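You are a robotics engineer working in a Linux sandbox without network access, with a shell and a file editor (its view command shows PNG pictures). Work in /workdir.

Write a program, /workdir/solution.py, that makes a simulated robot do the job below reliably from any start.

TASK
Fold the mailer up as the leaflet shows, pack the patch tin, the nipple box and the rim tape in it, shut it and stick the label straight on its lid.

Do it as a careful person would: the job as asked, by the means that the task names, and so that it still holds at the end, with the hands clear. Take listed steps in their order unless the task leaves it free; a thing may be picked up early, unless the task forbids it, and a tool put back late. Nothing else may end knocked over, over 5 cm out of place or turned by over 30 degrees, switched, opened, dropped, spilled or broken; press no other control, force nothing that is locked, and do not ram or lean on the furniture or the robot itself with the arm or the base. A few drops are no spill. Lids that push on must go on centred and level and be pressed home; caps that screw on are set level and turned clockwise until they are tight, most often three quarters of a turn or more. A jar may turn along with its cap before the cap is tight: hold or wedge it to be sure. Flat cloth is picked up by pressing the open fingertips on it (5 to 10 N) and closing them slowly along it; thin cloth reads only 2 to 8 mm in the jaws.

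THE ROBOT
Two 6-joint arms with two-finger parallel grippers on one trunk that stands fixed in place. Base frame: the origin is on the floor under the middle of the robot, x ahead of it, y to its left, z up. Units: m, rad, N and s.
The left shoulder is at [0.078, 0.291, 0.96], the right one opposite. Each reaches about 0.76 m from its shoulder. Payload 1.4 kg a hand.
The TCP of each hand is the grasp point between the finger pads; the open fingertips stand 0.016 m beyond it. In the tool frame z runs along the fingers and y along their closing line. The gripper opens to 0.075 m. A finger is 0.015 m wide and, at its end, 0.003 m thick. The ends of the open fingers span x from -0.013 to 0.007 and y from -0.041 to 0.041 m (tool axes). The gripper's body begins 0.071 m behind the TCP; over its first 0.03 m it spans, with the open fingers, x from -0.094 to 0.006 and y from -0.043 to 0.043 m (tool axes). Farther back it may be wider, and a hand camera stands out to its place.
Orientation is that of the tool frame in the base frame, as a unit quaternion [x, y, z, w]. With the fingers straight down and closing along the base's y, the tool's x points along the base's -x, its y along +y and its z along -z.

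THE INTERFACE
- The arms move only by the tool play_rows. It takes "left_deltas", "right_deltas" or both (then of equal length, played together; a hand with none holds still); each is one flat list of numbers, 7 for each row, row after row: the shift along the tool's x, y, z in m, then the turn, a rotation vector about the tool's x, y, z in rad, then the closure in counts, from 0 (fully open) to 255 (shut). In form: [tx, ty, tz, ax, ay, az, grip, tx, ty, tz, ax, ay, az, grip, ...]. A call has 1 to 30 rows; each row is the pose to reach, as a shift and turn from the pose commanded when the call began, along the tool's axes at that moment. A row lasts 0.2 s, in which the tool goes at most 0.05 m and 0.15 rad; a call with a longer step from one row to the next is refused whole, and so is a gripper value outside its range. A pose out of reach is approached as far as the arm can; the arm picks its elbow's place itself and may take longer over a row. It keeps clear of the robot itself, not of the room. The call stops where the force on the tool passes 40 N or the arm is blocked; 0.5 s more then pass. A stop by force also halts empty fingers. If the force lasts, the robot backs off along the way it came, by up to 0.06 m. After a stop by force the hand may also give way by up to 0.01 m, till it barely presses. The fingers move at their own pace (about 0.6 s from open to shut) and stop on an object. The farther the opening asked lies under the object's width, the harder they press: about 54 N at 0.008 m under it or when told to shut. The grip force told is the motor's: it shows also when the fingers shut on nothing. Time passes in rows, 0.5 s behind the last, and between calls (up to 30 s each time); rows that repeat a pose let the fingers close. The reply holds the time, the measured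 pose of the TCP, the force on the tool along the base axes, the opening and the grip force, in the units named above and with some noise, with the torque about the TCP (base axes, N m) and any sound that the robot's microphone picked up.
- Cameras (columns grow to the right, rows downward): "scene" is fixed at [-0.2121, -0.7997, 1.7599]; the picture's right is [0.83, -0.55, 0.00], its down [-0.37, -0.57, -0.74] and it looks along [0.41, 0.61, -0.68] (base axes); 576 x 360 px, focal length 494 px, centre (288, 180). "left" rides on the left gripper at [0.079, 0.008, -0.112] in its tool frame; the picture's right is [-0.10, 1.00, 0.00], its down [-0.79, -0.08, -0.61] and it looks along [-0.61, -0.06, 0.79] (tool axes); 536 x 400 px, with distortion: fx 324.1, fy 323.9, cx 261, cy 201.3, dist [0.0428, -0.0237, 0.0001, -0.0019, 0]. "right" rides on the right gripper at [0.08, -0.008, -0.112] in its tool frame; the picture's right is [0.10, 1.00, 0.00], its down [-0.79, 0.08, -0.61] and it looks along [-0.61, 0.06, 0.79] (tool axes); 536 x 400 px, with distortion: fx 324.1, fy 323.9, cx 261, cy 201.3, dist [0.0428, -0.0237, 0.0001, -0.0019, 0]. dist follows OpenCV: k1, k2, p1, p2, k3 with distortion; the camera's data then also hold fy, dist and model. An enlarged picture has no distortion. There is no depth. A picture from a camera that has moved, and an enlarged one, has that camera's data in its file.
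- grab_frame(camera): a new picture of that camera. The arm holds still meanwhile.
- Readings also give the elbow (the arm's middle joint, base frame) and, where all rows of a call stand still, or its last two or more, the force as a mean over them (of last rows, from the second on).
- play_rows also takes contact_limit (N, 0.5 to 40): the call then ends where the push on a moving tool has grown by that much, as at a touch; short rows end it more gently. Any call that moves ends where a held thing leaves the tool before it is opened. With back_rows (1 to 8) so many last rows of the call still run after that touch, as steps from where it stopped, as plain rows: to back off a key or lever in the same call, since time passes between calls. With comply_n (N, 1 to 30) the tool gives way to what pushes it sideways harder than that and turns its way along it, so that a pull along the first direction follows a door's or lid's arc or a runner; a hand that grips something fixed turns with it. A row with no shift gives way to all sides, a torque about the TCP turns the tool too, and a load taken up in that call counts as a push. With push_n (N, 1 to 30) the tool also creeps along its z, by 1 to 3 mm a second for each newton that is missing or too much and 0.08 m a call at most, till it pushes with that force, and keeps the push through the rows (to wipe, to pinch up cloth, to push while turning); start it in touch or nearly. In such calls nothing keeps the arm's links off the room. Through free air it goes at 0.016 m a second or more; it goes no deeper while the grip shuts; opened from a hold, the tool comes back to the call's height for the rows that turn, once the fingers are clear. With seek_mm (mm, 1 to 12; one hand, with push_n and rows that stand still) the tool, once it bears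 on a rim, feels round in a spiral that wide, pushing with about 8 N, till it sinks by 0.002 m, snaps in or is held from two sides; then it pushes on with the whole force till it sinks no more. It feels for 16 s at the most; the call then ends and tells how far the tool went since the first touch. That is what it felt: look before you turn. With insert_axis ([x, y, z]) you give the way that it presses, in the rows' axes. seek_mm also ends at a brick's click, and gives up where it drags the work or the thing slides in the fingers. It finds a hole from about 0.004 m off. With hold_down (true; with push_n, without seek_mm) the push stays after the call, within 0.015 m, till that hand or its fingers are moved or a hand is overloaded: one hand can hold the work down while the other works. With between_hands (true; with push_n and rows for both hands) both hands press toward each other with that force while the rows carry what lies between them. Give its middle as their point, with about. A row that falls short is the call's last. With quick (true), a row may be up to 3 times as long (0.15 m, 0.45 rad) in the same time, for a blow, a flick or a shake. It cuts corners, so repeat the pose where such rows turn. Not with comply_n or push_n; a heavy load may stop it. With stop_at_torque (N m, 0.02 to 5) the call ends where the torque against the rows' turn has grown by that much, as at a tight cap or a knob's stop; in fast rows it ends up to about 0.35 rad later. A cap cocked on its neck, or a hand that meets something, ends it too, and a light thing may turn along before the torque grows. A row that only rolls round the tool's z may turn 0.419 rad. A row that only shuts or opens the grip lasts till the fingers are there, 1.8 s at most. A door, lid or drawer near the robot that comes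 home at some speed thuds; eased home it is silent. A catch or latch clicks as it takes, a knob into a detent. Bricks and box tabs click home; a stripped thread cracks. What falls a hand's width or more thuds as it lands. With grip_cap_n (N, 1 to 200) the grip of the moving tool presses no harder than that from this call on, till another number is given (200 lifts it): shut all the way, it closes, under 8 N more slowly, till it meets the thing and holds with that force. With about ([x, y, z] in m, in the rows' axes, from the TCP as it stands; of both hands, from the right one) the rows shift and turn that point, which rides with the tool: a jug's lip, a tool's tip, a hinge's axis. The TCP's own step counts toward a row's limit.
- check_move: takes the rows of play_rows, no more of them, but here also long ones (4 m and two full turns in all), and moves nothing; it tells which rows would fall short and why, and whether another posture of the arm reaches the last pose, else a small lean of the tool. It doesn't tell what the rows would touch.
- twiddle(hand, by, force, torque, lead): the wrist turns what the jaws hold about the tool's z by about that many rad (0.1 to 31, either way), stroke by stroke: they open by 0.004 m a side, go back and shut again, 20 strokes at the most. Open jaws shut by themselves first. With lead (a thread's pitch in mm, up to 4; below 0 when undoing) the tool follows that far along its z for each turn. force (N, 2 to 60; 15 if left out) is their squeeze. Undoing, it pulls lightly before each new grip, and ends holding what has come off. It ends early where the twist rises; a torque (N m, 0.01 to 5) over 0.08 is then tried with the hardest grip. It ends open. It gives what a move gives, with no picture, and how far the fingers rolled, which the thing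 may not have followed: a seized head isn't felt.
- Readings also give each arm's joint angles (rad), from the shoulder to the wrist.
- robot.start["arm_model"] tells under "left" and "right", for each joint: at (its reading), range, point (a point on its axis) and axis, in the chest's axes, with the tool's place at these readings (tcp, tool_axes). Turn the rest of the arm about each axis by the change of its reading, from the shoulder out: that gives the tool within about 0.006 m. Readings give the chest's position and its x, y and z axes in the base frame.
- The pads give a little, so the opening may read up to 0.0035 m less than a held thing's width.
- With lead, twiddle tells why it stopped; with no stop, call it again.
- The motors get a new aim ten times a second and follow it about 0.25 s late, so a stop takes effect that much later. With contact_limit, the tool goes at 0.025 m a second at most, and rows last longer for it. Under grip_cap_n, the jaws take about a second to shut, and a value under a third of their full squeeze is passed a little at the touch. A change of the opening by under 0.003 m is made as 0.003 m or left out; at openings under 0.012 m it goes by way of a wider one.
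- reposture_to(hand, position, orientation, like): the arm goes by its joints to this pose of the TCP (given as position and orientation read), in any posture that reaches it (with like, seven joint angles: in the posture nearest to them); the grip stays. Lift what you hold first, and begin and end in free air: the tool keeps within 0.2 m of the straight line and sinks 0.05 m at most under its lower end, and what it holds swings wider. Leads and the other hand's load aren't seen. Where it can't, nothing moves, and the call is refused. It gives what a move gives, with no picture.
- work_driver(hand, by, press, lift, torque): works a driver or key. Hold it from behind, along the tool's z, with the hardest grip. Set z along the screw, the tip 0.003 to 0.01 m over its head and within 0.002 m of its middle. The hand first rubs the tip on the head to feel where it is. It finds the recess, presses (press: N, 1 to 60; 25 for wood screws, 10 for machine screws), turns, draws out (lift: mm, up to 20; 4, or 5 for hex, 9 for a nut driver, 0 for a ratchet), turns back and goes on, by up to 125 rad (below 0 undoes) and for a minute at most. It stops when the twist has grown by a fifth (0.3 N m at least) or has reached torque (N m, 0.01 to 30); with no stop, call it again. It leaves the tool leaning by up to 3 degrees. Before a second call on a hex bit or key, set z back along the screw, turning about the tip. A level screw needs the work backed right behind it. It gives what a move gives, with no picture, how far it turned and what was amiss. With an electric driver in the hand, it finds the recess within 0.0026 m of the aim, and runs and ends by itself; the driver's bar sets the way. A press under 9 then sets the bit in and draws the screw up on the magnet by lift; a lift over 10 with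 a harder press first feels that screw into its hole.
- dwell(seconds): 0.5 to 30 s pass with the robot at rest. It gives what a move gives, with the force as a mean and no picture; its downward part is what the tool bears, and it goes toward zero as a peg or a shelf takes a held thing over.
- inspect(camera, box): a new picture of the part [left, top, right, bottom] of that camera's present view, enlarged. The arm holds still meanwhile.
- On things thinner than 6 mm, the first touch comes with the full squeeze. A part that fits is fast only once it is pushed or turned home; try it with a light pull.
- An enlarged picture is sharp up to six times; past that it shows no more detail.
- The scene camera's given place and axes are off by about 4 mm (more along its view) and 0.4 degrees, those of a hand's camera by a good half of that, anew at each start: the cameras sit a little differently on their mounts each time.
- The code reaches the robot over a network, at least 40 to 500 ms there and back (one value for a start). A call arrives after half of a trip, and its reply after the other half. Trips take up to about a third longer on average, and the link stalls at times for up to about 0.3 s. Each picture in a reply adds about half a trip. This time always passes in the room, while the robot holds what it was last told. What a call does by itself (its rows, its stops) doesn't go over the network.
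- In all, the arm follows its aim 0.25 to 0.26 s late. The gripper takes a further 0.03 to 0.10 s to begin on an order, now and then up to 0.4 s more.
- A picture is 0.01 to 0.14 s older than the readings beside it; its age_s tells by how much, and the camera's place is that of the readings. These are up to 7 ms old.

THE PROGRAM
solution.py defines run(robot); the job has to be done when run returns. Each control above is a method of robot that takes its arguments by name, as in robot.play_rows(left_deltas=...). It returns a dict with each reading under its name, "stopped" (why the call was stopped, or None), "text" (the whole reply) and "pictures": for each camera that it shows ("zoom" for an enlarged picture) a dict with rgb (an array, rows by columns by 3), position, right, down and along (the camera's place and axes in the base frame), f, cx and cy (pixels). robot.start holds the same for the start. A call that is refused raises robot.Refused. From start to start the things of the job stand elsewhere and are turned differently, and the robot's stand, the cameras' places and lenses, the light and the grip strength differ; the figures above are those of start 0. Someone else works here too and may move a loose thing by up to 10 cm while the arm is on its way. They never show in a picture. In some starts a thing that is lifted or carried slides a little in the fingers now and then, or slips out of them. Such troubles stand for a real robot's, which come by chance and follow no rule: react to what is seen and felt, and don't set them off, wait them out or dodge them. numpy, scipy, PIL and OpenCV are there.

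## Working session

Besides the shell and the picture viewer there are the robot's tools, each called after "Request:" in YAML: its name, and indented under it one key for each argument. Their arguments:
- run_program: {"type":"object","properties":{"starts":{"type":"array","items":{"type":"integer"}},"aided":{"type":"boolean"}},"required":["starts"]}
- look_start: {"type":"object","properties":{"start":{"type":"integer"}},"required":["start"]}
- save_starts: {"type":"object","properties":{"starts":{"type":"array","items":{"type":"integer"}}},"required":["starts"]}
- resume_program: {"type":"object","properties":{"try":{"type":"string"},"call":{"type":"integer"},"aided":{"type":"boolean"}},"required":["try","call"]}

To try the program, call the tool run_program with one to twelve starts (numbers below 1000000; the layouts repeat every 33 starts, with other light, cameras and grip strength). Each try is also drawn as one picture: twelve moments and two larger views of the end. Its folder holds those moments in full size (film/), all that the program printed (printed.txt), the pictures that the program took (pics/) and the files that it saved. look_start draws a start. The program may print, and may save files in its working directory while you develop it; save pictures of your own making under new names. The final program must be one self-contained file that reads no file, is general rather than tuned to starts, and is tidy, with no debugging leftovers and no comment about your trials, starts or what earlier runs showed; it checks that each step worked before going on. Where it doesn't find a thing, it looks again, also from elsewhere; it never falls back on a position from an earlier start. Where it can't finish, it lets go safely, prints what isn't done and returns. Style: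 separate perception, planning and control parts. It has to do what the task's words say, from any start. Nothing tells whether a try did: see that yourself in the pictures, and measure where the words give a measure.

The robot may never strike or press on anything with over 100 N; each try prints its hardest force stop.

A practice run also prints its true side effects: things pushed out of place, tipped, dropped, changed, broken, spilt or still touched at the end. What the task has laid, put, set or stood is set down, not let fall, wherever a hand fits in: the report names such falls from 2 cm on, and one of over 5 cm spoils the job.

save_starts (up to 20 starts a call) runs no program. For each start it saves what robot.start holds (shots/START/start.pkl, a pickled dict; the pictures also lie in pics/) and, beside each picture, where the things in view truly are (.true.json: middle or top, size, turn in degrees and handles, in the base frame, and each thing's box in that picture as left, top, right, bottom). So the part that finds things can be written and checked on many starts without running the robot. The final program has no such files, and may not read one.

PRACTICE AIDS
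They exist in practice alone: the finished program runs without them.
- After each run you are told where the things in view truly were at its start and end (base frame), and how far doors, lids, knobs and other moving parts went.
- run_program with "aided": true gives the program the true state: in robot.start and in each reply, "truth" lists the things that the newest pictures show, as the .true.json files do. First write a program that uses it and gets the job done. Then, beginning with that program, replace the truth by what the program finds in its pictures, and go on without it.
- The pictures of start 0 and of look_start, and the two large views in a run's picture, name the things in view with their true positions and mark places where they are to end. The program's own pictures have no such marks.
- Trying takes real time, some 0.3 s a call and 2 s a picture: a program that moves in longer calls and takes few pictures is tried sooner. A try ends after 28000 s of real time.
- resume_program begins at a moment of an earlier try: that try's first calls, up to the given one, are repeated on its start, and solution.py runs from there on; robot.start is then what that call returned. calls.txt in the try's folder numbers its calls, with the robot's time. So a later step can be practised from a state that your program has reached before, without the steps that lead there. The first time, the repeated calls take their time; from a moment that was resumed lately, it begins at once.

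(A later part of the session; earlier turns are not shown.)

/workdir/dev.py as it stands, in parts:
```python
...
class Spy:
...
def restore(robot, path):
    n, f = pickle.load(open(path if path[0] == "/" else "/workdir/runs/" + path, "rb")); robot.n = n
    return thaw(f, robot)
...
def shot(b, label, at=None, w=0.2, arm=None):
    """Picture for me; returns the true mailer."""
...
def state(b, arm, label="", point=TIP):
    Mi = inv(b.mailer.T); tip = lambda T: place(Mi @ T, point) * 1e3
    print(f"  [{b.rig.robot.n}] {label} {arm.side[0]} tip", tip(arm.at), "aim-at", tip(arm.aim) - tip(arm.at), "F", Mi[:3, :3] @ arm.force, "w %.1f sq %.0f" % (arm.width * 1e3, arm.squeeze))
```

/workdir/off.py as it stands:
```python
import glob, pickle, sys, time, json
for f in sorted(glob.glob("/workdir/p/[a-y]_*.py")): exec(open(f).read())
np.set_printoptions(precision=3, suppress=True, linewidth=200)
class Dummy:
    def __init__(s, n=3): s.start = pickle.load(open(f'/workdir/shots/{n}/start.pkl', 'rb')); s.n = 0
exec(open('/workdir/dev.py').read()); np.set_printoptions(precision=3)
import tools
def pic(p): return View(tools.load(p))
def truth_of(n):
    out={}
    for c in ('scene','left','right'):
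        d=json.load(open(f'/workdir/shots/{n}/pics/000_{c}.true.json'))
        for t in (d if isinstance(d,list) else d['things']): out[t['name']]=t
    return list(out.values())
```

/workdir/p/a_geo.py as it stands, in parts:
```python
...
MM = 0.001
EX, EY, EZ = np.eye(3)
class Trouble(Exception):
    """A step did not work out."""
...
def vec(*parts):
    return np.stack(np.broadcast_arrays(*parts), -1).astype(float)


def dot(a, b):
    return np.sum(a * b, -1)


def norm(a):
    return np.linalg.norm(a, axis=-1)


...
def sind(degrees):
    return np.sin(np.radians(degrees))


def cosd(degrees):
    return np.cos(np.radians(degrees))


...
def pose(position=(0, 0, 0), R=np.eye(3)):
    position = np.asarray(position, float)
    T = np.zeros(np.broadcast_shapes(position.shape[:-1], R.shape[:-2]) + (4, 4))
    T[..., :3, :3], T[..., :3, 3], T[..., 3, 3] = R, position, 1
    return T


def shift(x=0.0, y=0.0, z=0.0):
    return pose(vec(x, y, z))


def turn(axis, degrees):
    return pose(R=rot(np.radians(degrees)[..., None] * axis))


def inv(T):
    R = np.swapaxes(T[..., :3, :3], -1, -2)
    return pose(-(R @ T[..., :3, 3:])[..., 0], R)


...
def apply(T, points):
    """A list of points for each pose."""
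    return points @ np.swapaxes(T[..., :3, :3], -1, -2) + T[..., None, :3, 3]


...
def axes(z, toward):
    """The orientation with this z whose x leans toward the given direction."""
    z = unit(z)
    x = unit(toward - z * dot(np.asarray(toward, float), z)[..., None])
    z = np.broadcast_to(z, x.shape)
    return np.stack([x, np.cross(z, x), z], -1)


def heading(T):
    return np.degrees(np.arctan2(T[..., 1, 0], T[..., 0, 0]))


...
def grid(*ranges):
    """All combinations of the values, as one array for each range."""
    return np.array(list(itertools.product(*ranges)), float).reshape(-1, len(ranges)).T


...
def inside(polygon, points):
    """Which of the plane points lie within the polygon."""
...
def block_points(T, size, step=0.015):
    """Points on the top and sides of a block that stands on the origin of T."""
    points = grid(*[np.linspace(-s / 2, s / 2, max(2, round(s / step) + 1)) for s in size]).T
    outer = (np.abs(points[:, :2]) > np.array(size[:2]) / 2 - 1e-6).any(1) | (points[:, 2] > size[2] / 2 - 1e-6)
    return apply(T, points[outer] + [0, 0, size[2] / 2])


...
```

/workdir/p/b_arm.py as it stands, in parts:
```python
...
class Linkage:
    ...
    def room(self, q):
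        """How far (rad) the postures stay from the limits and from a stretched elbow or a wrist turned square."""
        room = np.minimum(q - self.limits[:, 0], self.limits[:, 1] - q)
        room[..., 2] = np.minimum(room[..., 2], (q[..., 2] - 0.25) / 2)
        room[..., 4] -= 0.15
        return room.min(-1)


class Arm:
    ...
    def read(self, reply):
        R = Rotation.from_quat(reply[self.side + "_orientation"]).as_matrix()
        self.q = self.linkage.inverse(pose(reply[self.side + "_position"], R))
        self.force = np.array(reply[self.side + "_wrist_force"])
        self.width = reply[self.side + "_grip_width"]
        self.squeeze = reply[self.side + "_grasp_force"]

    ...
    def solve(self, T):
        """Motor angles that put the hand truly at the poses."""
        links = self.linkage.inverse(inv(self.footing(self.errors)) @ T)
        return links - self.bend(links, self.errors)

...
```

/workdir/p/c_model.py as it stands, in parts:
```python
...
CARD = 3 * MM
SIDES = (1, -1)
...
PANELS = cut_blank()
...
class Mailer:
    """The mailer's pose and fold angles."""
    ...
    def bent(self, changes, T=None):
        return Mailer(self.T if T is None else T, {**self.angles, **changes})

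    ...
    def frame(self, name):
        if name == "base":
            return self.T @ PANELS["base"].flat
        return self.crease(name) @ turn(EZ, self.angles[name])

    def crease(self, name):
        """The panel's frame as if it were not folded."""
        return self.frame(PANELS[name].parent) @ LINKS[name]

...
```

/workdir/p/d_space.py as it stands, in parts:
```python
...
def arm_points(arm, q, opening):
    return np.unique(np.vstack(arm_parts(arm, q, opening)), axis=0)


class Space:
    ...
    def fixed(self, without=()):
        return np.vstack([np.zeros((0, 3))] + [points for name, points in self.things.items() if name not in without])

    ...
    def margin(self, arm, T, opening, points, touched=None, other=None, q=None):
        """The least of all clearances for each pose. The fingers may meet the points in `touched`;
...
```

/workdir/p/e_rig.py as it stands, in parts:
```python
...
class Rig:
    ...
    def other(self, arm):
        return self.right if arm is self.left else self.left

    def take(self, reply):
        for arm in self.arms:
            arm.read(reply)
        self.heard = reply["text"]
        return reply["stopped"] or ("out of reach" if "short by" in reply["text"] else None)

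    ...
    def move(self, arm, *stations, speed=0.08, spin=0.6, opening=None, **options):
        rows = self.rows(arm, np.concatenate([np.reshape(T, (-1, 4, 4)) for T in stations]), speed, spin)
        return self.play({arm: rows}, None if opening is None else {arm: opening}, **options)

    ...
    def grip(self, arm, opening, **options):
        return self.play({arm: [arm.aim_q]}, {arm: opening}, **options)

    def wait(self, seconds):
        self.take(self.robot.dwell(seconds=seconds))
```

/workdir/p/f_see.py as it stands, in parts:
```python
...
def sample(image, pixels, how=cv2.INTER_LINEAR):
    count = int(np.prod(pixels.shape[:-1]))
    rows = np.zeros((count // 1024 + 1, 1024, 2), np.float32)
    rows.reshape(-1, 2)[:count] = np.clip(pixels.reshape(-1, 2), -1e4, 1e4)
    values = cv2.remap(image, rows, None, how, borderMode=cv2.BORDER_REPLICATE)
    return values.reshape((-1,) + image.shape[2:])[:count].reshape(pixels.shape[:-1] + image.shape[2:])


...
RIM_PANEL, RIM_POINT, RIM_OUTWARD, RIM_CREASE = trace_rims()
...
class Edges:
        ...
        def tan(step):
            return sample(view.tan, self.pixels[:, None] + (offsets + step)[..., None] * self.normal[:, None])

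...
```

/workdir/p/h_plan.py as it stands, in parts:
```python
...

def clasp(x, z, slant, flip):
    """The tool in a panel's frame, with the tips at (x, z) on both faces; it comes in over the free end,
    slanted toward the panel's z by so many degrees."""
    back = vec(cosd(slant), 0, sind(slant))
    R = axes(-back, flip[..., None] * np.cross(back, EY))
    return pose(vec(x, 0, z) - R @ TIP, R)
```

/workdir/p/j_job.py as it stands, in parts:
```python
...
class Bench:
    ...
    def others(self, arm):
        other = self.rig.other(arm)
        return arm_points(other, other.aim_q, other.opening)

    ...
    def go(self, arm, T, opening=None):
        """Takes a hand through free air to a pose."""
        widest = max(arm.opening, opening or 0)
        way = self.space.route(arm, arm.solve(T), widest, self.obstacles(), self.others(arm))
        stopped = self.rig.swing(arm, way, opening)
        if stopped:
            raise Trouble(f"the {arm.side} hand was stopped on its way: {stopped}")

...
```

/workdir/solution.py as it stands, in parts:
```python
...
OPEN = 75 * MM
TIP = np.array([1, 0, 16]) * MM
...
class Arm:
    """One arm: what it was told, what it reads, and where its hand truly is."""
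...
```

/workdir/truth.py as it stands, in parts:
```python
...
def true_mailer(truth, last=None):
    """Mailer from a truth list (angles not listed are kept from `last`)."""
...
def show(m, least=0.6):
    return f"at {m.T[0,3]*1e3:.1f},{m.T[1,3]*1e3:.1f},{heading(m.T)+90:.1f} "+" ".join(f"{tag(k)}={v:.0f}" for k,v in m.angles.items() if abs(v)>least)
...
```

View /workdir/v/a.png

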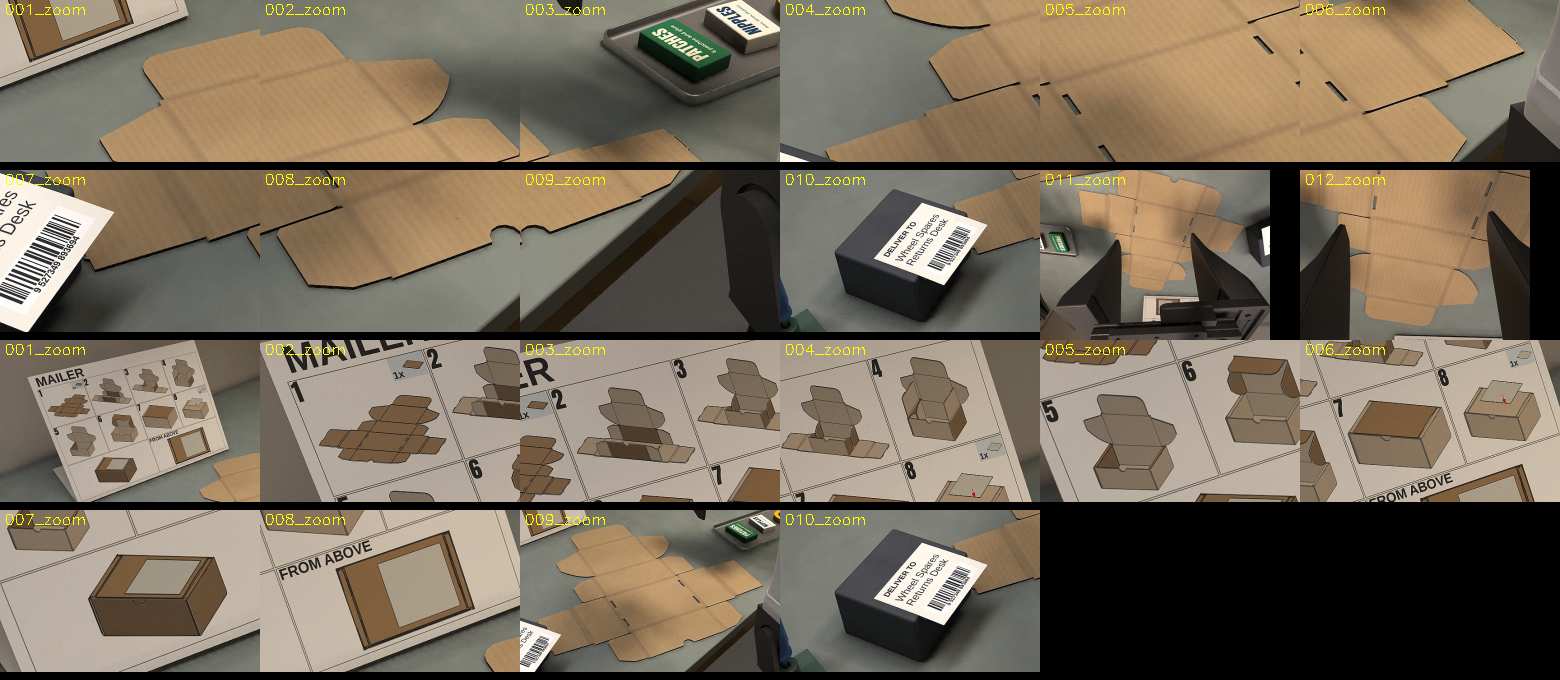

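```bash
cd /workdir && python3 - <<'E'
import re
s=open('p/h_plan.py').read()
s=s[:s.index('def clasp(')].rstrip()+'\n'
open('p/h_plan.py','w').write(s)
E
cat > p/i_strokes.py <<'E'


class Strokes:
    """Candidates for one piece of work by one hand: the same stations, each with the opening
    and the mailer's shape there, but with other hand poses."""

    def __init__(self, touched, cost=0.0):
        self.touched, self.cost = touched, cost
        self.poses, self.openings, self.shapes = [], [], []

    def add(self, T, opening, shape):
        self.poses.append(T)
        self.openings.append(opening)
        self.shapes.append(shape)

    def clearances(self, space, arm, other=None):
        """For each candidate, the least clearance up to each station."""
        result = np.full((len(self.poses[0]), len(self.poses)), -1.0)
        alive, least = np.arange(len(result)), np.ones(len(result))
        for k, (T, opening, shape) in enumerate(zip(self.poses, self.openings, self.shapes)):
            card = shape.points(without=self.touched)
            points = np.vstack([space.fixed(), card[card[:, 2] > space.table + 0.005]])
            least[alive] = np.minimum(least[alive], space.margin(arm, T[alive], opening, points, shape.points(self.touched), other))
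            result[alive, k] = least[alive]
            alive = alive[least[alive] > 0]
            if not len(alive):
                break
        return result

    def pick(self, arm, index, count=None):
        return Stroke(arm, np.array([T[index] for T in self.poses[:count]]), self.openings[:count], self.shapes[:count])


class Stroke:
    """The candidate that was picked."""

    def __init__(self, arm, poses, openings, shapes):
        self.arm, self.poses, self.openings, self.shapes = arm, poses, openings, shapes

    def swept(self):
        """Points that the arm and the mailer pass."""
        arm = [arm_points(self.arm, q, opening) for q, opening in zip(self.arm.solve(self.poses), self.openings)]
        return thinned(np.vstack(arm), 0.012), thinned(np.vstack([shape.points() for shape in self.shapes]), 0.008)


def thinned(points, cell):
    return points[np.unique(np.round(points / cell).astype(int), axis=0, return_index=True)[1]]


def clasp(x, z, slant, flip):
    """The tool in a panel's frame, with the tips at (x, z) on both faces; it comes in over the free end,
    slanted toward the panel's z by so many degrees."""
    back = vec(cosd(slant), 0, sind(slant))
    R = axes(-back, flip[..., None] * np.cross(back, EY))
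    return pose(vec(x, 0, z) - R @ TIP, R)


def prod(x, y, tilt, aside, z, slant, flip):
    """The tool in a crease's frame, closing across the crease. A point at the fingers' ends, `aside` of their middle,
    is at (x, y, z), and the tool stands like a panel that is folded by `tilt`."""
    return shift(x, y, 0) @ turn(EZ, tilt) @ shift(5.5 * MM * np.abs(sind(slant)), -aside, 0) @ clasp(0, z, slant, flip)


def pinches(mailer, name, places, lift):
    """One fingertip stands by the crease of a lying panel, the other at its free edge, and the hand rolls over the first."""
    z, slant, flip = grid(places, (-20, -10, 0, 10, 20), SIDES)
    length = free_edge(name)
    span = min(OPEN, length + 3 * MM)
    level = 90 - np.degrees(CARD / span)
    C, foot = mailer.crease(name), length * cosd(mailer[name]) - span
    strokes = Strokes([name], np.abs(slant) * 0.0002)
    for x, y, roll in ((0.006, 0.035, 0), (0.006, 0, 0), (0, 0, 0), (0, 0, lift / 2), (0, 0, lift), (0.006, 0.035, lift)):
        T = C @ prod(foot + x, CARD / 2 + y, level + roll, span / 2, z, slant, flip)
        strokes.add(T, span, mailer.bent({name: max(mailer[name], roll)}))
    return strokes


def free_edge(name):
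    return 69 * MM if name[0] == "inner" else PANELS[name].length


def clasps(name, depth):
    """Grips over a panel's cut edges: the tips' place (x, z), the slant and the way round."""
    panel = PANELS[name]
    index = np.flatnonzero((RIM_PANEL == list(PANELS).index(name)) & (RIM_CREASE < 0))[::3]
    i, slant, flip = grid(index, np.arange(-120, 121, 15), SIDES)
    rim, outward = RIM_POINT[i.astype(int)][:, [0, 2]], RIM_OUTWARD[i.astype(int)][:, [0, 2]]
    back = vec(cosd(slant), sind(slant))
    tips = rim - depth * back
    pad = [tips + along * back + across * back[:, ::-1] * [1, -1] for along in (-0.004, 0.6 * depth) for across in (-0.008, 0.008)]
    good = (dot(back, outward) > 0.45) & inside(panel.shape, np.array(pad)).all(0) & (tips[:, 0] > 0.018)
    return tips[good, 0], tips[good, 1], slant[good], flip[good]


def fork(mailer, name, grips, ahead, depth):
    """The grips as they are when the jaws lead the panel by an angle: its edge lies on one finger, its face under the other."""
    x, z, slant, flip = grips
    edge = x + depth * cosd(slant)
    aside = (edge - x) * np.tan(np.radians(ahead)) / 2
    return mailer.frame(name) @ shift(edge) @ turn(EZ, ahead) @ shift(-edge, aside) @ clasp(*grips)


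def turnings(mailer, name, ahead, shapes, depth=0.022):
    """The jaws go over a panel's edge, shut, and lead it through the shapes."""
    grips = clasps(name, depth)
    opening = depth * np.tan(np.radians(ahead)) + (0.018 if ahead else 0.03)
    T = fork(mailer, name, grips, ahead, depth)
    strokes = Strokes([name])
    strokes.add(T @ shift(z=-depth - 0.015), opening, mailer)
    strokes.add(T, opening, mailer)
    for shape in shapes:
        strokes.add(shape.frame(name) @ clasp(*grips), CARD, shape)
    strokes.grips = grips
    return strokes
E
cat > t_c.py <<'E'
exec(open('/workdir/off.py').read())
b=restore(Dummy(),'026_start3/cal2.pkl'); L,R=b.rig.arms
def M(x,y,yaw,**k): return Mailer(shift(x,y,0.7315)@turn(EZ,yaw-90.))
def best(m,name,ahead,shapes,need=0.005):
    s=turnings(m,name,ahead,shapes); out=[]
    for arm in (L,R):
        c=s.clearances(b.space,arm); n=(c>need).sum(1); i=np.argmax(n+np.clip(c[np.arange(len(c)),np.maximum(n-1,0)],0,0.02)*10)
        out.append((n[i]-2,(n==n[i]).sum(),c[i,max(0,n[i]-1)],[g[i] for g in s.grips]))
    return out
def fmt(o,vals): return ' | '.join('   --   ' if n<1 else f'{vals[n-1]:4.0f} x{k:<3d} m{c*1e3:2.0f} ({g[0]*1e3:2.0f},{g[1]*1e3:3.0f},{g[2]:4.0f},{g[3]:2.0f})' for n,k,c,g in o)
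POSES=[(0.41,0,0),(0.34,0,0),(0.47,0,0),(0.4,0.1,0),(0.4,0,25),(0.4,0,-25),(0.4,0,50)]
if __name__=='__main__':
  for p in POSES:
    m=M(*p); t0=time.time(); print(p)
    s=pinches(m,'front',np.array([-60,-30,30,60])*MM,45); print('  pinch front',[(s.clearances(b.space,a)[:,-1].max()*1e3).round() for a in (L,R)],end='')
    for n,pl in ((('back ear',1),[-.01,0,.01]),(('back ear',-1),[-.01,0,.01]),(('inner',1),[0]),(('inner',-1),[0])):
        s=pinches(m,n,pl,45); print(' ',tag(n),[int(s.clearances(b.space,a)[:,-1].max()*1e3) for a in (L,R)],end='')
    print()
    v=list(range(50,141,10))+[147]
    print('  front',fmt(best(m.bent({'front':18}),'front',32,[m.bent({'front':t}) for t in v]),v))
    v=list(range(70,141,10))+[147]
    print('  front2',fmt(best(m.bent({'front':70}),'front',0,[m.bent({'front':t}) for t in v]),v),'%.1fs'%(time.time()-t0))
E
python3 t_c.py
```

```text
(0.41, 0, 0)
  pinch front [np.float64(9.0), np.float64(15.0)]  beR [-1000, 6]  beL [-1000, -1000]  iR [-1000, 27]  iL [27, -1000]
  front   90 x2   m11 (41,  3, -15, 1) |  100 x1   m 5 (41, -8,  15,-1)
  front2  130 x7   m27 (57,  8,  45, 1) |  140 x1   m10 (47, 13, -45,-1) 0.2s
(0.34, 0, 0)
  pinch front [np.float64(27.0), np.float64(28.0)]  beR [-1000, 27]  beL [27, 3]  iR [-1000, 28]  iL [28, -1000]
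  front    --    |    --   
  front2  147 x7   m23 (57,  8,  45, 1) |  147 x6   m23 (57,-27, -45,-1) 0.1s
(0.47, 0, 0)
  pinch front [np.float64(-3.0), np.float64(1.0)]  beR [-1000, -1000]  beL [-1000, -1000]  iR [-1000, 27]  iL [27, -1000]
  front  120 x6   m14 (57,  8,  45, 1) |  120 x8   m13 (57,-13, -45,-1)
  front2  120 x7   m24 (57,  8,  45, 1) |  120 x8   m29 (57,-27, -45,-1) 0.2s
(0.4, 0.1, 0)
  pinch front [np.float64(16.0), np.float64(6.0)]  beR [27, -1000]  beL [28, -1000]  iR [20, 26]  iL [28, -1000]
  front    --    |    --   
  front2  130 x18  m27 (57,  8,  45, 1) |  140 x1   m 6 (57,-57, -45,-1) 0.2s
(0.4, 0, 25)
  pinch front [np.float64(28.0), np.float64(-1000.0)]  beR [-1000, 27]  beL [1, -1000]  iR [-1000, 28]  iL [26, 13]
  front  140 x1   m 6 (54,-69,  30, 1) |  120 x2   m10 (47, 13, -45,-1)
  front2  147 x14  m24 (43,-14,  30, 1) |  120 x2   m10 (47, 13, -45,-1) 0.2s
(0.4, 0, -25)
  pinch front [np.float64(-1000.0), np.float64(28.0)]  beR [-1000, 3]  beL [27, -1000]  iR [11, 26]  iL [28, -1000]
  front  110 x17  m15 (51, 18,  15,-1) |  120 x2   m 8 (51, 59, -15,-1)
  front2  110 x47  m23 (51,-49,  15,-1) |  147 x14  m21 (54,-47, -30,-1) 0.2s
(0.4, 0, 50)
  pinch front [np.float64(28.0), np.float64(-1000.0)]  beR [-1000, 17]  beL [-1000, 27]  iR [-1000, 26]  iL [11, 18]
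  front  147 x6   m22 (54,-54,  30, 1) |  110 x30  m21 (51,-34,  15, 1)
  front2  147 x27  m20 (51,-49,  15, 1) |  110 x58  m20 (51,-49,  15, 1) 0.2s
```

```bash
cd /workdir && cat > /tmp/t.py <<'E'
exec(open('/workdir/off.py').read())
b=restore(Dummy(),'026_start3/cal2.pkl'); L,R=b.rig.arms
print(L.linkage.foot,L.linkage.shoulder,L.linkage.links,L.linkage.wrist); print(np.degrees(L.linkage.limits))
r=np.arange(0.1,0.85,0.005)
for z in (0.735,0.80,0.90):
  for side in (0,30,55):
    row=[]
    for lean in (-60,-45,-30,-15,0,15,30,45,60,75):
        up=np.array([-sind(lean)*cosd(side),sind(side),cosd(lean)*cosd(side)])
        Rm=axes(-up,np.array([-cosd(lean),0,-sind(lean)]))
        T=pose(vec(L.linkage.foot[0]+r,L.linkage.foot[1],z)-Rm@TIP,Rm)
        ok=L.linkage.room(L.solve(T))>0.04
        row.append(f'{r[ok].min():.2f}-{r[ok].max():.2f}' if ok.any() else '    -    ')
    print(z,side,' '.join(row))
E
python3 /tmp/t.py
```

```text
[0.06  0.3   0.919] [0.02 0.96] [0.264 0.252 0.074] [-0.044 -0.    -0.166]
[[-173.     148.   ]
 [ -88.     118.   ]
 [ -11.751  161.249]
 [ -74.249  101.751]
 [ -88.      88.   ]
 [-118.     118.   ]]
0.735 0 0.10-0.19 0.10-0.27 0.10-0.35 0.10-0.42 0.10-0.48 0.13-0.55 0.21-0.62 0.27-0.68 0.36-0.73 0.51-0.75
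0.735 30 0.10-0.19 0.10-0.26 0.10-0.34 0.10-0.41 0.10-0.47 0.10-0.53 0.10-0.59 0.10-0.65 0.14-0.69 0.18-0.72
0.735 55 0.10-0.18 0.10-0.24 0.10-0.30 0.10-0.37 0.10-0.43 0.10-0.48 0.10-0.53 0.10-0.58 0.19-0.62 0.51-0.65
0.8 0 0.10-0.17 0.10-0.24 0.10-0.32 0.10-0.41 0.10-0.48 0.10-0.54 0.15-0.61 0.25-0.68 0.32-0.73 0.45-0.76
0.8 30 0.10-0.17 0.10-0.23 0.10-0.31 0.10-0.39 0.10-0.46 0.10-0.52 0.10-0.59 0.10-0.65 0.14-0.70 0.38-0.73
0.8 55 0.10-0.16 0.10-0.21 0.10-0.27 0.10-0.35 0.10-0.42 0.10-0.48 0.10-0.53 0.10-0.58 0.19-0.63 0.51-0.66
0.9 0     -     0.10-0.13 0.10-0.23 0.10-0.34 0.10-0.44 0.10-0.51 0.10-0.58 0.12-0.66 0.14-0.72 0.34-0.76
0.9 30     -     0.10-0.12 0.10-0.20 0.10-0.32 0.10-0.42 0.10-0.50 0.10-0.56 0.11-0.63 0.14-0.69 0.22-0.73
0.9 55     -         -     0.10-0.13 0.10-0.22 0.10-0.34 0.10-0.45 0.10-0.51 0.12-0.57 0.19-0.62 0.51-0.67
```

```bash
cd /workdir && cat > /tmp/t.py <<'E'
exec(open('/workdir/off.py').read())
from collections import Counter
c=Counter()
for n in range(33):
    for t in truth_of(n): c[t['name']]+=1
print(c)
for t in truth_of(3):
    if not t['name'].startswith('mailer '): print(t)
E
python3 /tmp/t.py; cat top.py; cat tools.py
```

```text
Counter({'mailer': 33, 'patch tin': 33, 'mailer inside': 33, 'nipple box': 33, 'rim tape': 33, 'label': 32, 'mailer right outer wall': 25, 'mailer right front ear': 22, 'mailer front wall': 21, 'mailer left front ear': 21, 'mailer left outer wall': 21, 'mailer left wall top': 18, 'mailer right wall top': 18, 'mailer right inner wall': 16, 'spares tray': 16, 'mailer back wall': 14, 'mailer left inner wall': 14, 'mailer right back ear': 14, 'mailer left back ear': 13, 'blue nipple driver': 12, 'plug rack': 12, 'label feeder': 9, 'driver holder': 8, 'rim plug': 6, 'mailer right lid wing': 5, 'mailer left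 lid wing': 4, 'front wheel': 4, 'mailer lid': 2})
{'name': 'mailer', 'centre': [0.408, 0.012, 0.731], 'size': [0.176, 0.113, 0.003], 'yaw': -91.0, 'tilt': 0, 'foot_top_z': [0.73, 0.733], 'box': [480, 159, 539, 227]}
{'name': 'patch tin', 'centre': [0.557, -0.332, 0.742], 'size': [0.07, 0.042, 0.016], 'yaw': 161.0, 'tilt': 0, 'foot_top_z': [0.734, 0.75], 'box': [294, 236, 337, 275]}
{'name': 'nipple box', 'centre': [0.583, -0.265, 0.742], 'size': [0.058, 0.04, 0.017], 'yaw': 152.0, 'tilt': 0, 'foot_top_z': [0.734, 0.751], 'box': [329, 259, 343, 284]}
{'name': 'rim tape', 'centre': [0.616, -0.198, 0.742], 'size': [0.052, 0.052, 0.016], 'yaw': 157.0, 'tilt': 0, 'foot_top_z': [0.734, 0.75]}
{'name': 'label', 'centre': [0.422, 0.416, 0.805], 'size': [0.1, 0.092, 0.0], 'yaw': -115.0, 'tilt': 0, 'foot_top_z': [0.804, 0.806]}
from tools import *
import sys
exec(open('/workdir/off.py').read())
ims=[]
for s in range(33):
    c=load(f'shots/{s}/pics/000_scene.png'); d=json.load(open(f'shots/{s}/pics/000_scene.true.json')); d=d if isinstance(d,list) else d['things']
    k=0.005; X,Y=np.meshgrid(np.arange(0.95,0.0,-k),np.arange(0.65,-0.65,-k),indexing='ij')
    p=proj(c,np.stack([X,Y,0*X+0.732],-1)).astype(np.float32); im=cv2.remap(c['rgb'],p[...,0],p[...,1],cv2.INTER_LINEAR)[:,:,::-1].copy()
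    px=lambda q:(int((0.65-q[1])/k),int((0.95-q[0])/k))
    for t in d:
        if t['name'] in('label','patch tin','nipple box','rim tape'): cv2.circle(im,px(t['centre']),3,(255,0,255),-1)
    m=[t for t in d if t['name']=='mailer']
    if m:
        m=m[0]; P=apply(flat(*m['centre'][:2],np.radians(m['yaw'])),np.c_[OUTLINE,0*OUTLINE[:,0]]); cv2.polylines(im,[np.array([px(q) for q in P])],True,(0,255,255),1)
    for y in(-.3,.3): cv2.circle(im,px((0.06,y)),5,(0,0,255),-1)
    cv2.putText(im,f"{s} {m['yaw']+90:.0f}" if m else str(s),(3,14),0,0.5,(0,255,0),1); ims.append(im)
grid(ims,'v/top.png',cols=6,size=(260,190))
import json, numpy as np, cv2, glob
def load(p):
    d=json.load(open(p.replace('.png','.json')))
    d={k:(np.array(v) if isinstance(v,list) else v) for k,v in d.items()}
    d['rgb']=cv2.imread(p)[:,:,::-1].copy()
    return d
def proj(c,P):
    P=np.asarray(P,float)-c['position']
    z=P@c['along']; x=P@c['right']/z; y=P@c['down']/z
    if 'dist' in c:
        k1,k2,p1,p2,k3=c['dist']; r2=x*x+y*y; s=1+k1*r2+k2*r2*r2+k3*r2**3
        x,y=x*s+2*p1*x*y+p2*(r2+2*x*x), y*s+p1*(r2+2*y*y)+2*p2*x*y
    return np.stack([c['f']*x+c['cx']-0.5,c.get('fy',c['f'])*y+c['cy']-0.5],-1)
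def grid(files,out,cols=3,scale=1.0,size=(576,400)):
    ims=[]
    for f in files:
        im=cv2.imread(f) if isinstance(f,str) else f
        t=np.zeros((size[1],size[0],3),np.uint8); s=min(size[0]/im.shape[1],size[1]/im.shape[0])
        if abs(s-1)>0.01: im=cv2.resize(im,None,fx=s,fy=s,interpolation=cv2.INTER_AREA)
        t[:im.shape[0],:im.shape[1]]=im[:size[1],:size[0]]
        if isinstance(f,str): cv2.putText(t,f.split('/')[-1][:-4],(4,14),0,0.5,(0,255,255),1)
        ims.append(t)
    while len(ims)%cols: ims.append(np.zeros_like(ims[0]))
    g=np.vstack([np.hstack(ims[i:i+cols]) for i in range(0,len(ims),cols)])
    if scale!=1: g=cv2.resize(g,None,fx=scale,fy=scale,interpolation=cv2.INTER_AREA)
    cv2.imwrite(out,g)
FLAT={'mailer':{'centre':(0,0)},'front wall':{'centre':(0,-92.9),'pivot':(0,-56.5)},'back wall':{'centre':(0,92.9),'pivot':(0,56.5)},'lid':{'centre':(0,183.8),'pivot':(0,129.2)}}
for sd,sg in (('left',-1),('right',1)):
    for n,d in {'front ear':{'centre':(110.1,-91.7),'pivot':(84.8,-93.8)},'back ear':{'centre':(110.1,91.7),'pivot':(84.8,93.8)},'outer wall':{'centre':(125.05,0),'pivot':(88.3,0)},'wall top':{'centre':(164.7,0),'pivot':(161.3,0)},'inner wall':{'centre':(204.15,0),'pivot':(168,0)}}.items():
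        FLAT[sd+' '+n]={k:(sg*v[0],v[1]) for k,v in d.items()}
def truepose(truth,z=0.733):
    A,B=[],[]
    for t in truth:
        n=t['name'].replace('mailer ','')
        for k,v in FLAT.get(n,{}).items():
            if abs(t.get('now',0))<0.6 and abs(t[k][2]-0.7315)<0.002: A.append(np.array(v)/1000); B.append(t[k][:2])
    A,B=np.array(A),np.array(B); a,b=A-A.mean(0),B-B.mean(0)
    th=np.arctan2((a[:,0]*b[:,1]-a[:,1]*b[:,0]).sum(),(a*b).sum())
    M=np.eye(4); M[:2,:2]=[[np.cos(th),-np.sin(th)],[np.sin(th),np.cos(th)]]; M[:2,3]=B.mean(0)-M[:2,:2]@A.mean(0); M[2,3]=z
    return M
```

```bash
cd /workdir && cat >> truth.py <<'E'
def true_things(truth):
    """Poses (on the table) of tray and feeder from a truth list."""
    d={t['name']:t for t in truth}; out={}
    P=np.array([d[n]['centre'][:2] for n in ('patch tin','nipple box','rim tape')]); ax=np.linalg.svd(P-P.mean(0))[2][0]
    out['tray']=shift(*P.mean(0),0.73)@turn(EZ,np.degrees(np.arctan2(ax[1],ax[0])))
    if 'label' in d: out['feeder']=shift(*d['label']['centre'][:2],0.73)@turn(EZ,d['label']['yaw'])@shift(0,0.037,0)
    return out
def true_points(truth):
    t=true_things(truth); out={'tray':block_points(t['tray'],(0.24,0.12,0.02))}
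    if 'feeder' in t: out['feeder']=np.vstack([block_points(t['feeder'],(0.12,0.118,0.075)),block_points(t['feeder']@shift(0,-0.037,0.074),(0.1,0.092,0.001))])
    return out
E
cat > /tmp/t.py <<'E'
exec(open('/workdir/off.py').read())
from scipy.spatial import cKDTree
import heapq
for n in (0,1,2,4,5,6,7,8,9,10,11,12):
    tr=truth_of(n); d={t['name']:t for t in tr}; th=true_things(tr)
    if 'spares tray' in d: print(n,'tray',d['spares tray']['centre'],d['spares tray']['yaw'],d['spares tray']['size'],th['tray'][:2,3],heading(th['tray']).round())
    if 'label feeder' in d and 'label' in d: print(n,'feeder',d['label feeder']['centre'],d['label feeder']['yaw'],d['label feeder']['size'],th['feeder'][:2,3],heading(th['feeder']).round())
X,Y,A=np.meshgrid(np.arange(0.28,0.52,0.01),np.arange(-0.14,0.2,0.01),np.arange(-54,55,3.),indexing='ij')
rim=apply(np.eye(4),Mailer(np.eye(4)).points()); rim=thinned(rim,0.015)
for n in range(33):
    tr=truth_of(n); m=true_mailer(tr); P=np.vstack(list(true_points(tr).values())); P=P[P[:,2]<0.76][:,:2]
    im=np.ones((600,800),np.uint8)
    for k,v in true_points(tr).items(): cv2.fillConvexPoly(im,cv2.convexHull(((v[v[:,2]<0.76][:,[1,0]]+[0.8,0.1])/0.002).astype(np.int32)),0)
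    D=cv2.distanceTransform(im,cv2.DIST_L2,5)*0.002
    T=shift(X,Y,0)@turn(EZ,A-90); W=apply(T.reshape(-1,4,4).astype(np.float32),rim.astype(np.float32))
    c=sample(D,(W[...,[1,0]]+[0.8,0.1])/0.002).min(1).reshape(X.shape)
    x0,y0,a0=m.T[0,3],m.T[1,3],heading(m.T)+90
    cost=np.hypot((X-0.36)/0.02,Y/0.04)**2+(A/8)**2
    from scipy.ndimage import label as lab
    i0=np.unravel_index(np.argmin(np.abs(X-x0)+np.abs(Y-y0)+np.abs(A-a0)/300),X.shape)
    lb=lab(c>min(0.01,c[i0]-0.001),np.ones((3,3,3)))[0]; ok=(lb==lb[i0])&(c>0.008)
    i=np.unravel_index(np.argmin(np.where(ok,cost,1e9)),X.shape)
    print(f'{n:2d} from {x0:.2f} {y0:5.2f} {a0:4.0f} c{c[i0]*1e3:3.0f} -> {X[i]:.2f} {Y[i]:5.2f} {A[i]:4.0f}  c{c[i]*1e3:3.0f}')
E
python3 /tmp/t.py
```

```text
1 tray [0.397, -0.254, 0.736] -14.0 [0.12, 0.24, 0.012] [ 0.397 -0.252] -105.0
4 tray [0.355, -0.3, 0.736] -129.0 [0.12, 0.24, 0.012] [ 0.356 -0.301] 141.0
5 tray [0.34, -0.351, 0.736] 100.0 [0.12, 0.24, 0.012] [ 0.339 -0.351] 9.0
5 feeder [0.391, 0.36, 0.767] -70.0 [0.12, 0.118, 0.075] [0.391 0.36 ] -70.0
6 tray [0.381, -0.404, 0.736] 156.0 [0.12, 0.24, 0.012] [ 0.38  -0.405] 65.0
6 feeder [0.487, 0.33, 0.767] -84.0 [0.12, 0.118, 0.075] [0.487 0.33 ] -84.0
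9 tray [0.509, -0.4, 0.736] 157.0 [0.12, 0.24, 0.012] [ 0.508 -0.402] 66.0
9 feeder [0.387, 0.356, 0.767] -94.0 [0.12, 0.118, 0.075] [0.387 0.355] -94.0
10 tray [0.257, -0.356, 0.736] 170.0 [0.12, 0.24, 0.012] [ 0.256 -0.357] 79.0
10 feeder [0.334, 0.386, 0.767] -107.0 [0.12, 0.118, 0.075] [0.334 0.386] -107.0
12 tray [0.499, -0.308, 0.736] -164.0 [0.12, 0.24, 0.012] [ 0.499 -0.309] 105.0
 0 from 0.38  0.17   24 c  9 -> 0.36  0.08   -3  c 13
 1 from 0.40  0.16  -19 c  8 -> 0.34  0.05  -12  c  9
 2 from 0.41 -0.03    1 c 49 -> 0.36  0.00    0  c 64
 3 from 0.41  0.01   -1 c  8 -> 0.36  0.01    0  c 15
 4 from 0.33  0.10  -32 c 62 -> 0.37  0.04    3  c 10
 5 from 0.36 -0.01   29 c 38 -> 0.36  0.00    0  c 42
 6 from 0.44 -0.00   33 c 45 -> 0.36  0.00    0  c 34
 7 from 0.44  0.09   16 c 34 -> 0.36  0.00    0  c 21
 8 from 0.45  0.05   31 c 15 -> 0.36  0.00    0  c 20
 9 from 0.40 -0.02  -32 c 25 -> 0.36  0.00    0  c 54
10 from 0.32  0.04   -9 c 38 -> 0.36  0.01    0  c 19
11 from 0.32 -0.03   -2 c  8 -> 0.36  0.00    0  c 18
12 from 0.30  0.09  -15 c 30 -> 0.35  0.00   -3  c 18
13 from 0.44 -0.06   10 c 18 -> 0.36  0.00    0  c 80
14 from 0.33 -0.09  -11 c 10 -> 0.36  0.00    0  c 28
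15 from 0.41 -0.05  -25 c  3 -> 0.36  0.00    0  c 23
16 from 0.41  0.16   32 c 50 -> 0.36  0.01    0  c 11
17 from 0.38 -0.04  -22 c 47 -> 0.36 -0.01    0  c 16
18 from 0.35  0.07   -9 c 51 -> 0.36  0.04    0  c 14
19 from 0.37  0.01  -39 c 41 -> 0.36  0.00    0  c 51
20 from 0.40 -0.11   17 c 40 -> 0.36  0.00    0  c 45
21 from 0.39  0.10  -22 c 41 -> 0.36  0.01    0  c 13
22 from 0.44 -0.04   20 c 21 -> 0.35  0.00    3  c 12
23 from 0.49 -0.05  -46 c 49 -> 0.36  0.00    0  c 33
24 from 0.41  0.15  -33 c 80 -> 0.34  0.06  -12  c 10
25 from 0.36  0.10  -23 c 38 -> 0.36  0.03    0  c 16
26 from 0.37  0.04   44 c 39 -> 0.36  0.08    0  c 14
27 from 0.36  0.01  -19 c 24 -> 0.36  0.00    0  c 34
28 from 0.34  0.14   -7 c 58 -> 0.37  0.08    6  c 11
29 from 0.43  0.06   40 c 50 -> 0.36  0.06    0  c 16
30 from 0.42  0.15   24 c 40 -> 0.36  0.00    0  c 48
31 from 0.33  0.11   51 c 28 -> 0.35  0.05   -6  c 15
32 from 0.49 -0.06  -49 c 51 -> 0.36  0.00    0  c 27
```

```bash
cd /workdir && python3 - <<'E'
s=open('p/i_strokes.py').read()
s=s.replace("(-20, -10, 0, 10, 20), SIDES)\n    length","np.arange(-40, 41, 10), SIDES)\n    length")
s+='''

def presses(spots, shapes, surface=CARD / 2, opening=0.07):
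    """Both open fingertips come down on the mailer, about one of the spots, and go along with it through the shapes."""
    i, way, slant, flip = grid(range(len(spots)), np.arange(0, 180, 30), np.arange(-45, 46, 15), SIDES)
    spot = np.array(spots)[i.astype(int)]
    local = shift(*spot.T, surface) @ turn(EZ, way) @ turn(EX, 90) @ prod(0, 0, 90, 0, 0, slant, flip)
    strokes = Strokes(["base"], np.abs(slant) * 0.0001)
    strokes.add(shift(z=0.04) @ shapes[0].T @ local, opening, shapes[0])
    for shape in shapes:
        strokes.add(shape.T @ local, opening, shape)
    strokes.spot = spot
    return strokes


def choose(space, options, others, need=0.004):
    """Of the strokes by any of the arms, the one that gets farthest, and of those the one with the most room."""
    best, worth = None, 0
    for strokes, (arm, other) in itertools.product(options, others.items()):
        clear = strokes.clearances(space, arm, other)
        count = (clear > need).sum(1)
        room = np.minimum(clear[np.arange(len(clear)), count - 1], 0.02)
        value = np.where(count > 0, 1 + count - len(strokes.poses) + 100 + 10 * (room - strokes.cost), 0)
        if value.max() > worth:
            index = value.argmax()
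            best, worth = strokes.pick(arm, index, count[index]), value.max()
            best.whole, best.room, best.index, best.strokes = count[index] == len(strokes.poses), room[index], index, strokes
    return best


def way_to_place(mailer, things, wish, front):
    """Poses along which the mailer slides to the free place that is nearest to the wished (x, y, heading)."""
    cell, low = 0.002, np.array([-0.1, -0.8])
    free = np.ones((600, 800), np.uint8)
    for points in things:
        cv2.fillConvexPoly(free, cv2.convexHull(((points[:, :2] - low)[:, ::-1] / cell).astype(np.int32)), 0)
    room = cv2.distanceTransform(free, cv2.DIST_L2, 5) * cell
    shape = thinned(Mailer(np.eye(4), mailer.angles).points() * [1, 1, 0], 0.02).astype(np.float32)

    def placed(x):
        return shift(x[..., 0], x[..., 1], mailer.T[2, 3]) @ turn(EZ, x[..., 2])

    def clearance(x):
        return sample(room, (apply(placed(x).astype(np.float32), shape)[..., :2] - low)[..., ::-1] / cell).min(-1)

    start = np.r_[mailer.T[:2, 3], heading(mailer.T)]
    goals = wish + grid(np.arange(-0.03, 0.12, 0.01), np.arange(-0.12, 0.17, 0.01), np.arange(-30, 31, 3)).T
    goals = goals[goals[:, 0] > front + 0.07]
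    cost = (((goals - wish) / [0.02, 0.04, 8]) ** 2).sum(1) + (np.maximum(0.02 - clearance(goals), 0) / 0.006) ** 4
    goal = goals[cost.argmin()]
    vias = (start + goal) / 2 + grid(np.arange(-3, 4) * 0.02, np.arange(-4, 5) * 0.02, np.arange(-3, 4) * 8).T
    ways = np.concatenate([np.linspace(start, vias, 6, False, axis=1), np.linspace(vias, goal, 7, axis=1)], 1)
    length = norm(np.diff(ways, axis=1) * [1, 1, 0.004]).sum(1)
    tight = (np.maximum(0.02 - clearance(ways), 0) ** 2).mean(1) * 1000
    way = ways[np.argmin(length + tight + (vias[:, 0] < front + 0.07))]
    way_to_place.clear = clearance(way)
    return placed(way)
'''
open('p/i_strokes.py','w').write(s)
E
cat > /tmp/t.py <<'E'
exec(open('/workdir/off.py').read())
b=restore(Dummy(),'026_start3/cal2.pkl'); L,R=b.rig.arms
for n in range(33):
    t0=time.time(); tr=truth_of(n); m=true_mailer(tr); b.space.things=true_points(tr)
    W=way_to_place(m,[v[v[:,2]<0.76] for v in b.space.things.values()],np.array([0.36,0,-90]),m.points()[:,0].min())
    s=choose(b.space,[presses([(0,0),(0.03,0),(-0.03,0),(0,-0.04)],[Mailer(T) for T in W])],{L:None,R:None})
    print(n,show(m),'->',show(Mailer(W[-1])),(way_to_place.clear*1e3).astype(int)[[0,1,3,6,9,12]],s.arm.side,len(s.poses),'%.0f %.1fs'%(s.room*1e3,time.time()-t0))
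E
python3 /tmp/t.py
```

```text
0 at 379.6,170.3,23.7  -> at 350.0,80.0,0.0  [ 9  7 16 19 14 15] left 14 20 0.5s
1 at 397.8,161.4,-19.2  -> at 330.0,50.0,-12.0  [ 4 17 22 28 24 17] left 14 20 0.3s
2 at 410.0,-25.0,1.0  -> at 360.0,-0.0,0.0  [50 52 51 51 54 59] left 14 20 0.4s
3 at 407.9,12.0,-0.7  -> at 360.0,20.0,0.0  [ 6  7 15 28 20 17] left 14 20 0.4s
4 at 334.1,95.2,-31.9  -> at 370.0,50.0,6.0  [63 45 28 23 18 20] left 14 20 0.4s
5 at 364.1,-9.8,28.6  -> at 360.0,-0.0,0.0  [37 35 34 36 41 42] left 14 20 0.4s
6 at 436.0,-2.0,33.0  -> at 360.0,-0.0,0.0  [47 52 66 45 30 34] left 14 20 0.4s
7 at 440.8,87.1,15.7  -> at 370.0,10.0,-3.0  [31 27 21 26 26 17] left 14 20 0.3s
8 at 452.7,50.3,30.7  -> at 360.0,-0.0,0.0  [18 12 19 45 17 20] left 14 20 0.4s
9 at 398.8,-18.7,-32.4  -> at 360.0,-0.0,0.0  [21 28 45 61 58 52] left 14 20 0.4s
10 at 319.8,43.9,-8.6  -> at 360.0,10.0,0.0  [33 36 38 31 24 18] left 14 20 0.4s
11 at 315.7,-30.2,-1.9  -> at 360.0,-0.0,0.0  [11 14 19 27 26 18] left 14 20 0.4s
12 at 303.5,87.8,-15.3  -> at 350.0,-0.0,-3.0  [31 38 53 54 40 17] left 14 20 0.5s
13 at 439.7,-63.1,10.3  -> at 370.0,-0.0,0.0  [15 20 30 46 66 71] left 14 20 0.4s
14 at 333.9,-88.5,-11.0  -> at 360.0,-0.0,0.0  [ 2  8 17 34 13 27] left 14 20 0.4s
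15 at 409.1,-49.4,-25.0  -> at 360.0,-0.0,0.0  [ 6 11 21 27 25 22] left 14 20 0.4s
16 at 408.0,156.9,31.9  -> at 360.0,20.0,0.0  [56 47 40 23 28 20] left 14 20 0.4s
17 at 377.8,-42.6,-22.5  -> at 360.0,-10.0,0.0  [37 45 42 32 26 18] left 14 20 0.4s
18 at 354.6,74.4,-9.5  -> at 350.0,40.0,0.0  [53 49 43 33 24 16] left 14 20 0.3s
19 at 368.0,13.2,-38.7  -> at 360.0,-0.0,0.0  [48 55 62 78 76 50] left 14 20 0.4s
20 at 395.0,-106.0,17.0  -> at 360.0,-0.0,0.0  [40 49 69 78 60 42] left 14 20 0.4s
21 at 385.6,98.9,-21.6  -> at 360.0,10.0,-3.0  [44 51 68 66 42 21] left 14 20 0.4s
22 at 443.8,-43.8,20.1  -> at 360.0,-30.0,3.0  [15 17 22 30 23 17] left 14 20 0.4s
23 at 489.0,-52.0,-46.0  -> at 360.0,-0.0,0.0  [49 31 14 32 20 34] right 14 20 0.3s
24 at 405.9,150.0,-32.9  -> at 340.0,50.0,-15.0  [83 76 64 47 31 16] left 14 20 0.4s
25 at 357.2,96.3,-22.7  -> at 350.0,30.0,0.0  [38 40 50 58 36 17] left 14 20 0.4s
26 at 371.0,40.3,44.2  -> at 360.0,80.0,3.0  [38 46 43 20 19 15] left 14 20 0.4s
27 at 361.6,8.8,-18.9  -> at 360.0,-0.0,0.0  [24 25 29 27 29 34] left 14 20 0.4s
28 at 340.5,143.2,-6.6  -> at 360.0,90.0,3.0  [55 56 49 37 26 16] left 14 20 0.5s
29 at 430.0,64.0,40.0  -> at 360.0,60.0,0.0  [52 49 43 41 25 16] left 14 20 0.4s
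30 at 419.2,153.0,23.6  -> at 360.0,-0.0,0.0  [39 53 74 88 73 42] left 14 20 0.3s
31 at 331.0,108.2,50.6  -> at 350.0,40.0,-9.0  [27 37 25 27 20 15] left 14 20 0.4s
32 at 486.0,-57.0,-49.0  -> at 360.0,-0.0,0.0  [52 77 46 23 22 24] right 14 20 0.3s
```

```bash
cd /workdir && cat > p/k_fold.py <<'E'


class Folder(Bench):
    """The ways to move and bend the card."""

    def pick(self, options, arms=None, whole=True, what="the work"):
        stroke = choose(self.space, options, {arm: self.others(arm) for arm in arms or self.rig.arms})
        if stroke is None or (whole and not stroke.whole):
            raise Trouble(f"no hand has room for {what}")
        return stroke

    def shove(self, wish):
        things = [points[points[:, 2] < self.space.table + 0.03] for points in self.space.things.values()]
        way = way_to_place(self.mailer, things, wish, self.front)
        stroke = self.pick([presses([(0, 0), (0.03, 0), (-0.03, 0)], [self.mailer.bent({}, T) for T in way])], what="sliding the blank")
        arm, down = stroke.arm, shift(z=-0.0035)
        self.go(arm, stroke.poses[0], stroke.openings[0])
        self.rig.move(arm, down @ stroke.poses[1], speed=0.04)
        self.rig.move(arm, down @ stroke.poses[2:], speed=0.06, spin=0.3)
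        self.mailer = stroke.shapes[-1]
        self.rig.move(arm, shift(z=0.05) @ arm.at)
        return arm

    def pinch(self, names, lift, cap=8):
        places = {"front": [-0.06, -0.03, 0.03, 0.06], "back ear": [-0.01, 0, 0.01], "inner": [-0.008, 0, 0.008]}
        stroke = self.pick([pinches(self.mailer, name, places[kind(name)], lift) for name in names], what="lifting an edge")
        arm, poses, down = stroke.arm, stroke.poses, shift(z=-0.007)
        self.go(arm, poses[0], stroke.openings[0])
        self.rig.move(arm, poses[1:3], down @ poses[2], speed=0.03)
        state(self, arm, "pressed")
        self.rig.grip(arm, 0, grip_cap_n=cap)
        state(self, arm, "pinched")
        self.rig.move(arm, down @ poses[3:5], spin=0.5)
        state(self, arm, "rolled"); shot(self, "rolled")
        self.rig.wait(2)
        self.rig.grip(arm, stroke.openings[0])
        self.rig.move(arm, poses[5])
        return stroke

    def lead(self, options, arms=None, linger=6):
        """Takes a panel by its faces and leads it as far as a hand can."""
        stroke = self.pick(options, arms, whole=False, what="folding")
        arm, poses = stroke.arm, stroke.poses
        print("lead", arm.side, len(poses), [g[stroke.index] for g in stroke.strokes.grips], show(stroke.shapes[-1]), "room %.0f" % (stroke.room * 1e3))
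        self.go(arm, poses[0], stroke.openings[0])
        self.rig.move(arm, poses[1], speed=0.04)
        self.rig.grip(arm, 0, grip_cap_n=30)
        state(self, arm, "shut")
        self.rig.move(arm, poses[2:], speed=0.06, spin=0.5)
        state(self, arm, "led"); shot(self, "led")
        self.rig.wait(linger)
        return stroke
E
cat >> p/c_model.py <<'E'


def kind(name):
    return name if isinstance(name, str) else name[0]
E
cat >> dev.py <<'E'
class Job(Folder):
    def aid(self, label, **k):
        t = shot(self, label, **k); G = self.flat_est @ inv(self.flat_true)
        self.mailer = Mailer(G @ t.T, dict(t.angles))
def begin(robot, folder, name):
    robot = Spy(robot); b = restore(robot, f"{folder}/{name}.pkl"); b.rig.take(dict(robot.start, stopped=None, text="")) if "left_position" in robot.start else None
    return b
def which(robot, paths):
    """The saved state whose arms stand like the robot's."""
    def off(p):
        b = restore(Spy(robot), p); a = b.rig.left
        return norm(a.linkage.foot - Arm("left", robot.start).linkage.foot) if "arm_model" in robot.start else 0
    return min(paths, key=off)
E
python3 - <<'E'
exec(open('/workdir/off.py').read())
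for n in (2,3,28):
    b=restore(Dummy(),f'026_start{n}/cal2.pkl'); print(type(b), list(b.__dict__), type(b.flat_est))
E
cat recal.py; tail -5 runs/026_start3/calls.txt
```

```text
<class '__main__.Job'> ['rig', 'eyes', 'space', 'mailer', 'misfit', 'debug', 'flat_true', 'flat_est'] <class 'numpy.ndarray'>
<class '__main__.Job'> ['rig', 'eyes', 'space', 'mailer', 'misfit', 'debug', 'flat_true', 'flat_est'] <class 'numpy.ndarray'>
<class '__main__.Job'> ['rig', 'eyes', 'space', 'mailer', 'misfit', 'debug', 'flat_true', 'flat_est'] <class 'numpy.ndarray'>
exec(open('/workdir/off.py').read())
np.set_printoptions(precision=1)
for d in sys.argv[1:]:
    b,sg,tips=thaw(pickle.load(open(d+'/survey.dat','rb')),Dummy()); n=pickle.load(open(d+'/cal.pkl','rb'))[0]
    ft={a:np.ma.median(np.ma.masked_invalid(tips[a]),0).filled(np.nan) for a in tips}; old=b.mailer.T
    b.mailer.T,mis=adjust(b.rig.arms,sg,ft,old); b.eyes.scene_error=b.mailer.T@inv(old)@b.eyes.scene_error
    b.flat_true=true_mailer(truth_of(int(d.split('start')[1]))).T; b.flat_est=b.mailer.T
    print(show(b.mailer),'|',show(Mailer(b.flat_true)),mis); b.rig.robot.n=n; b.rig.robot.t=0; save(b,d+'/cal2')
    for a in b.rig.arms: print(a.errors*1e3)
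31 61.3 s grab_frame
32 63.5 s play_rows
33 63.8 s grab_frame
34 67.8 s play_rows
35 68.2 s inspect
```

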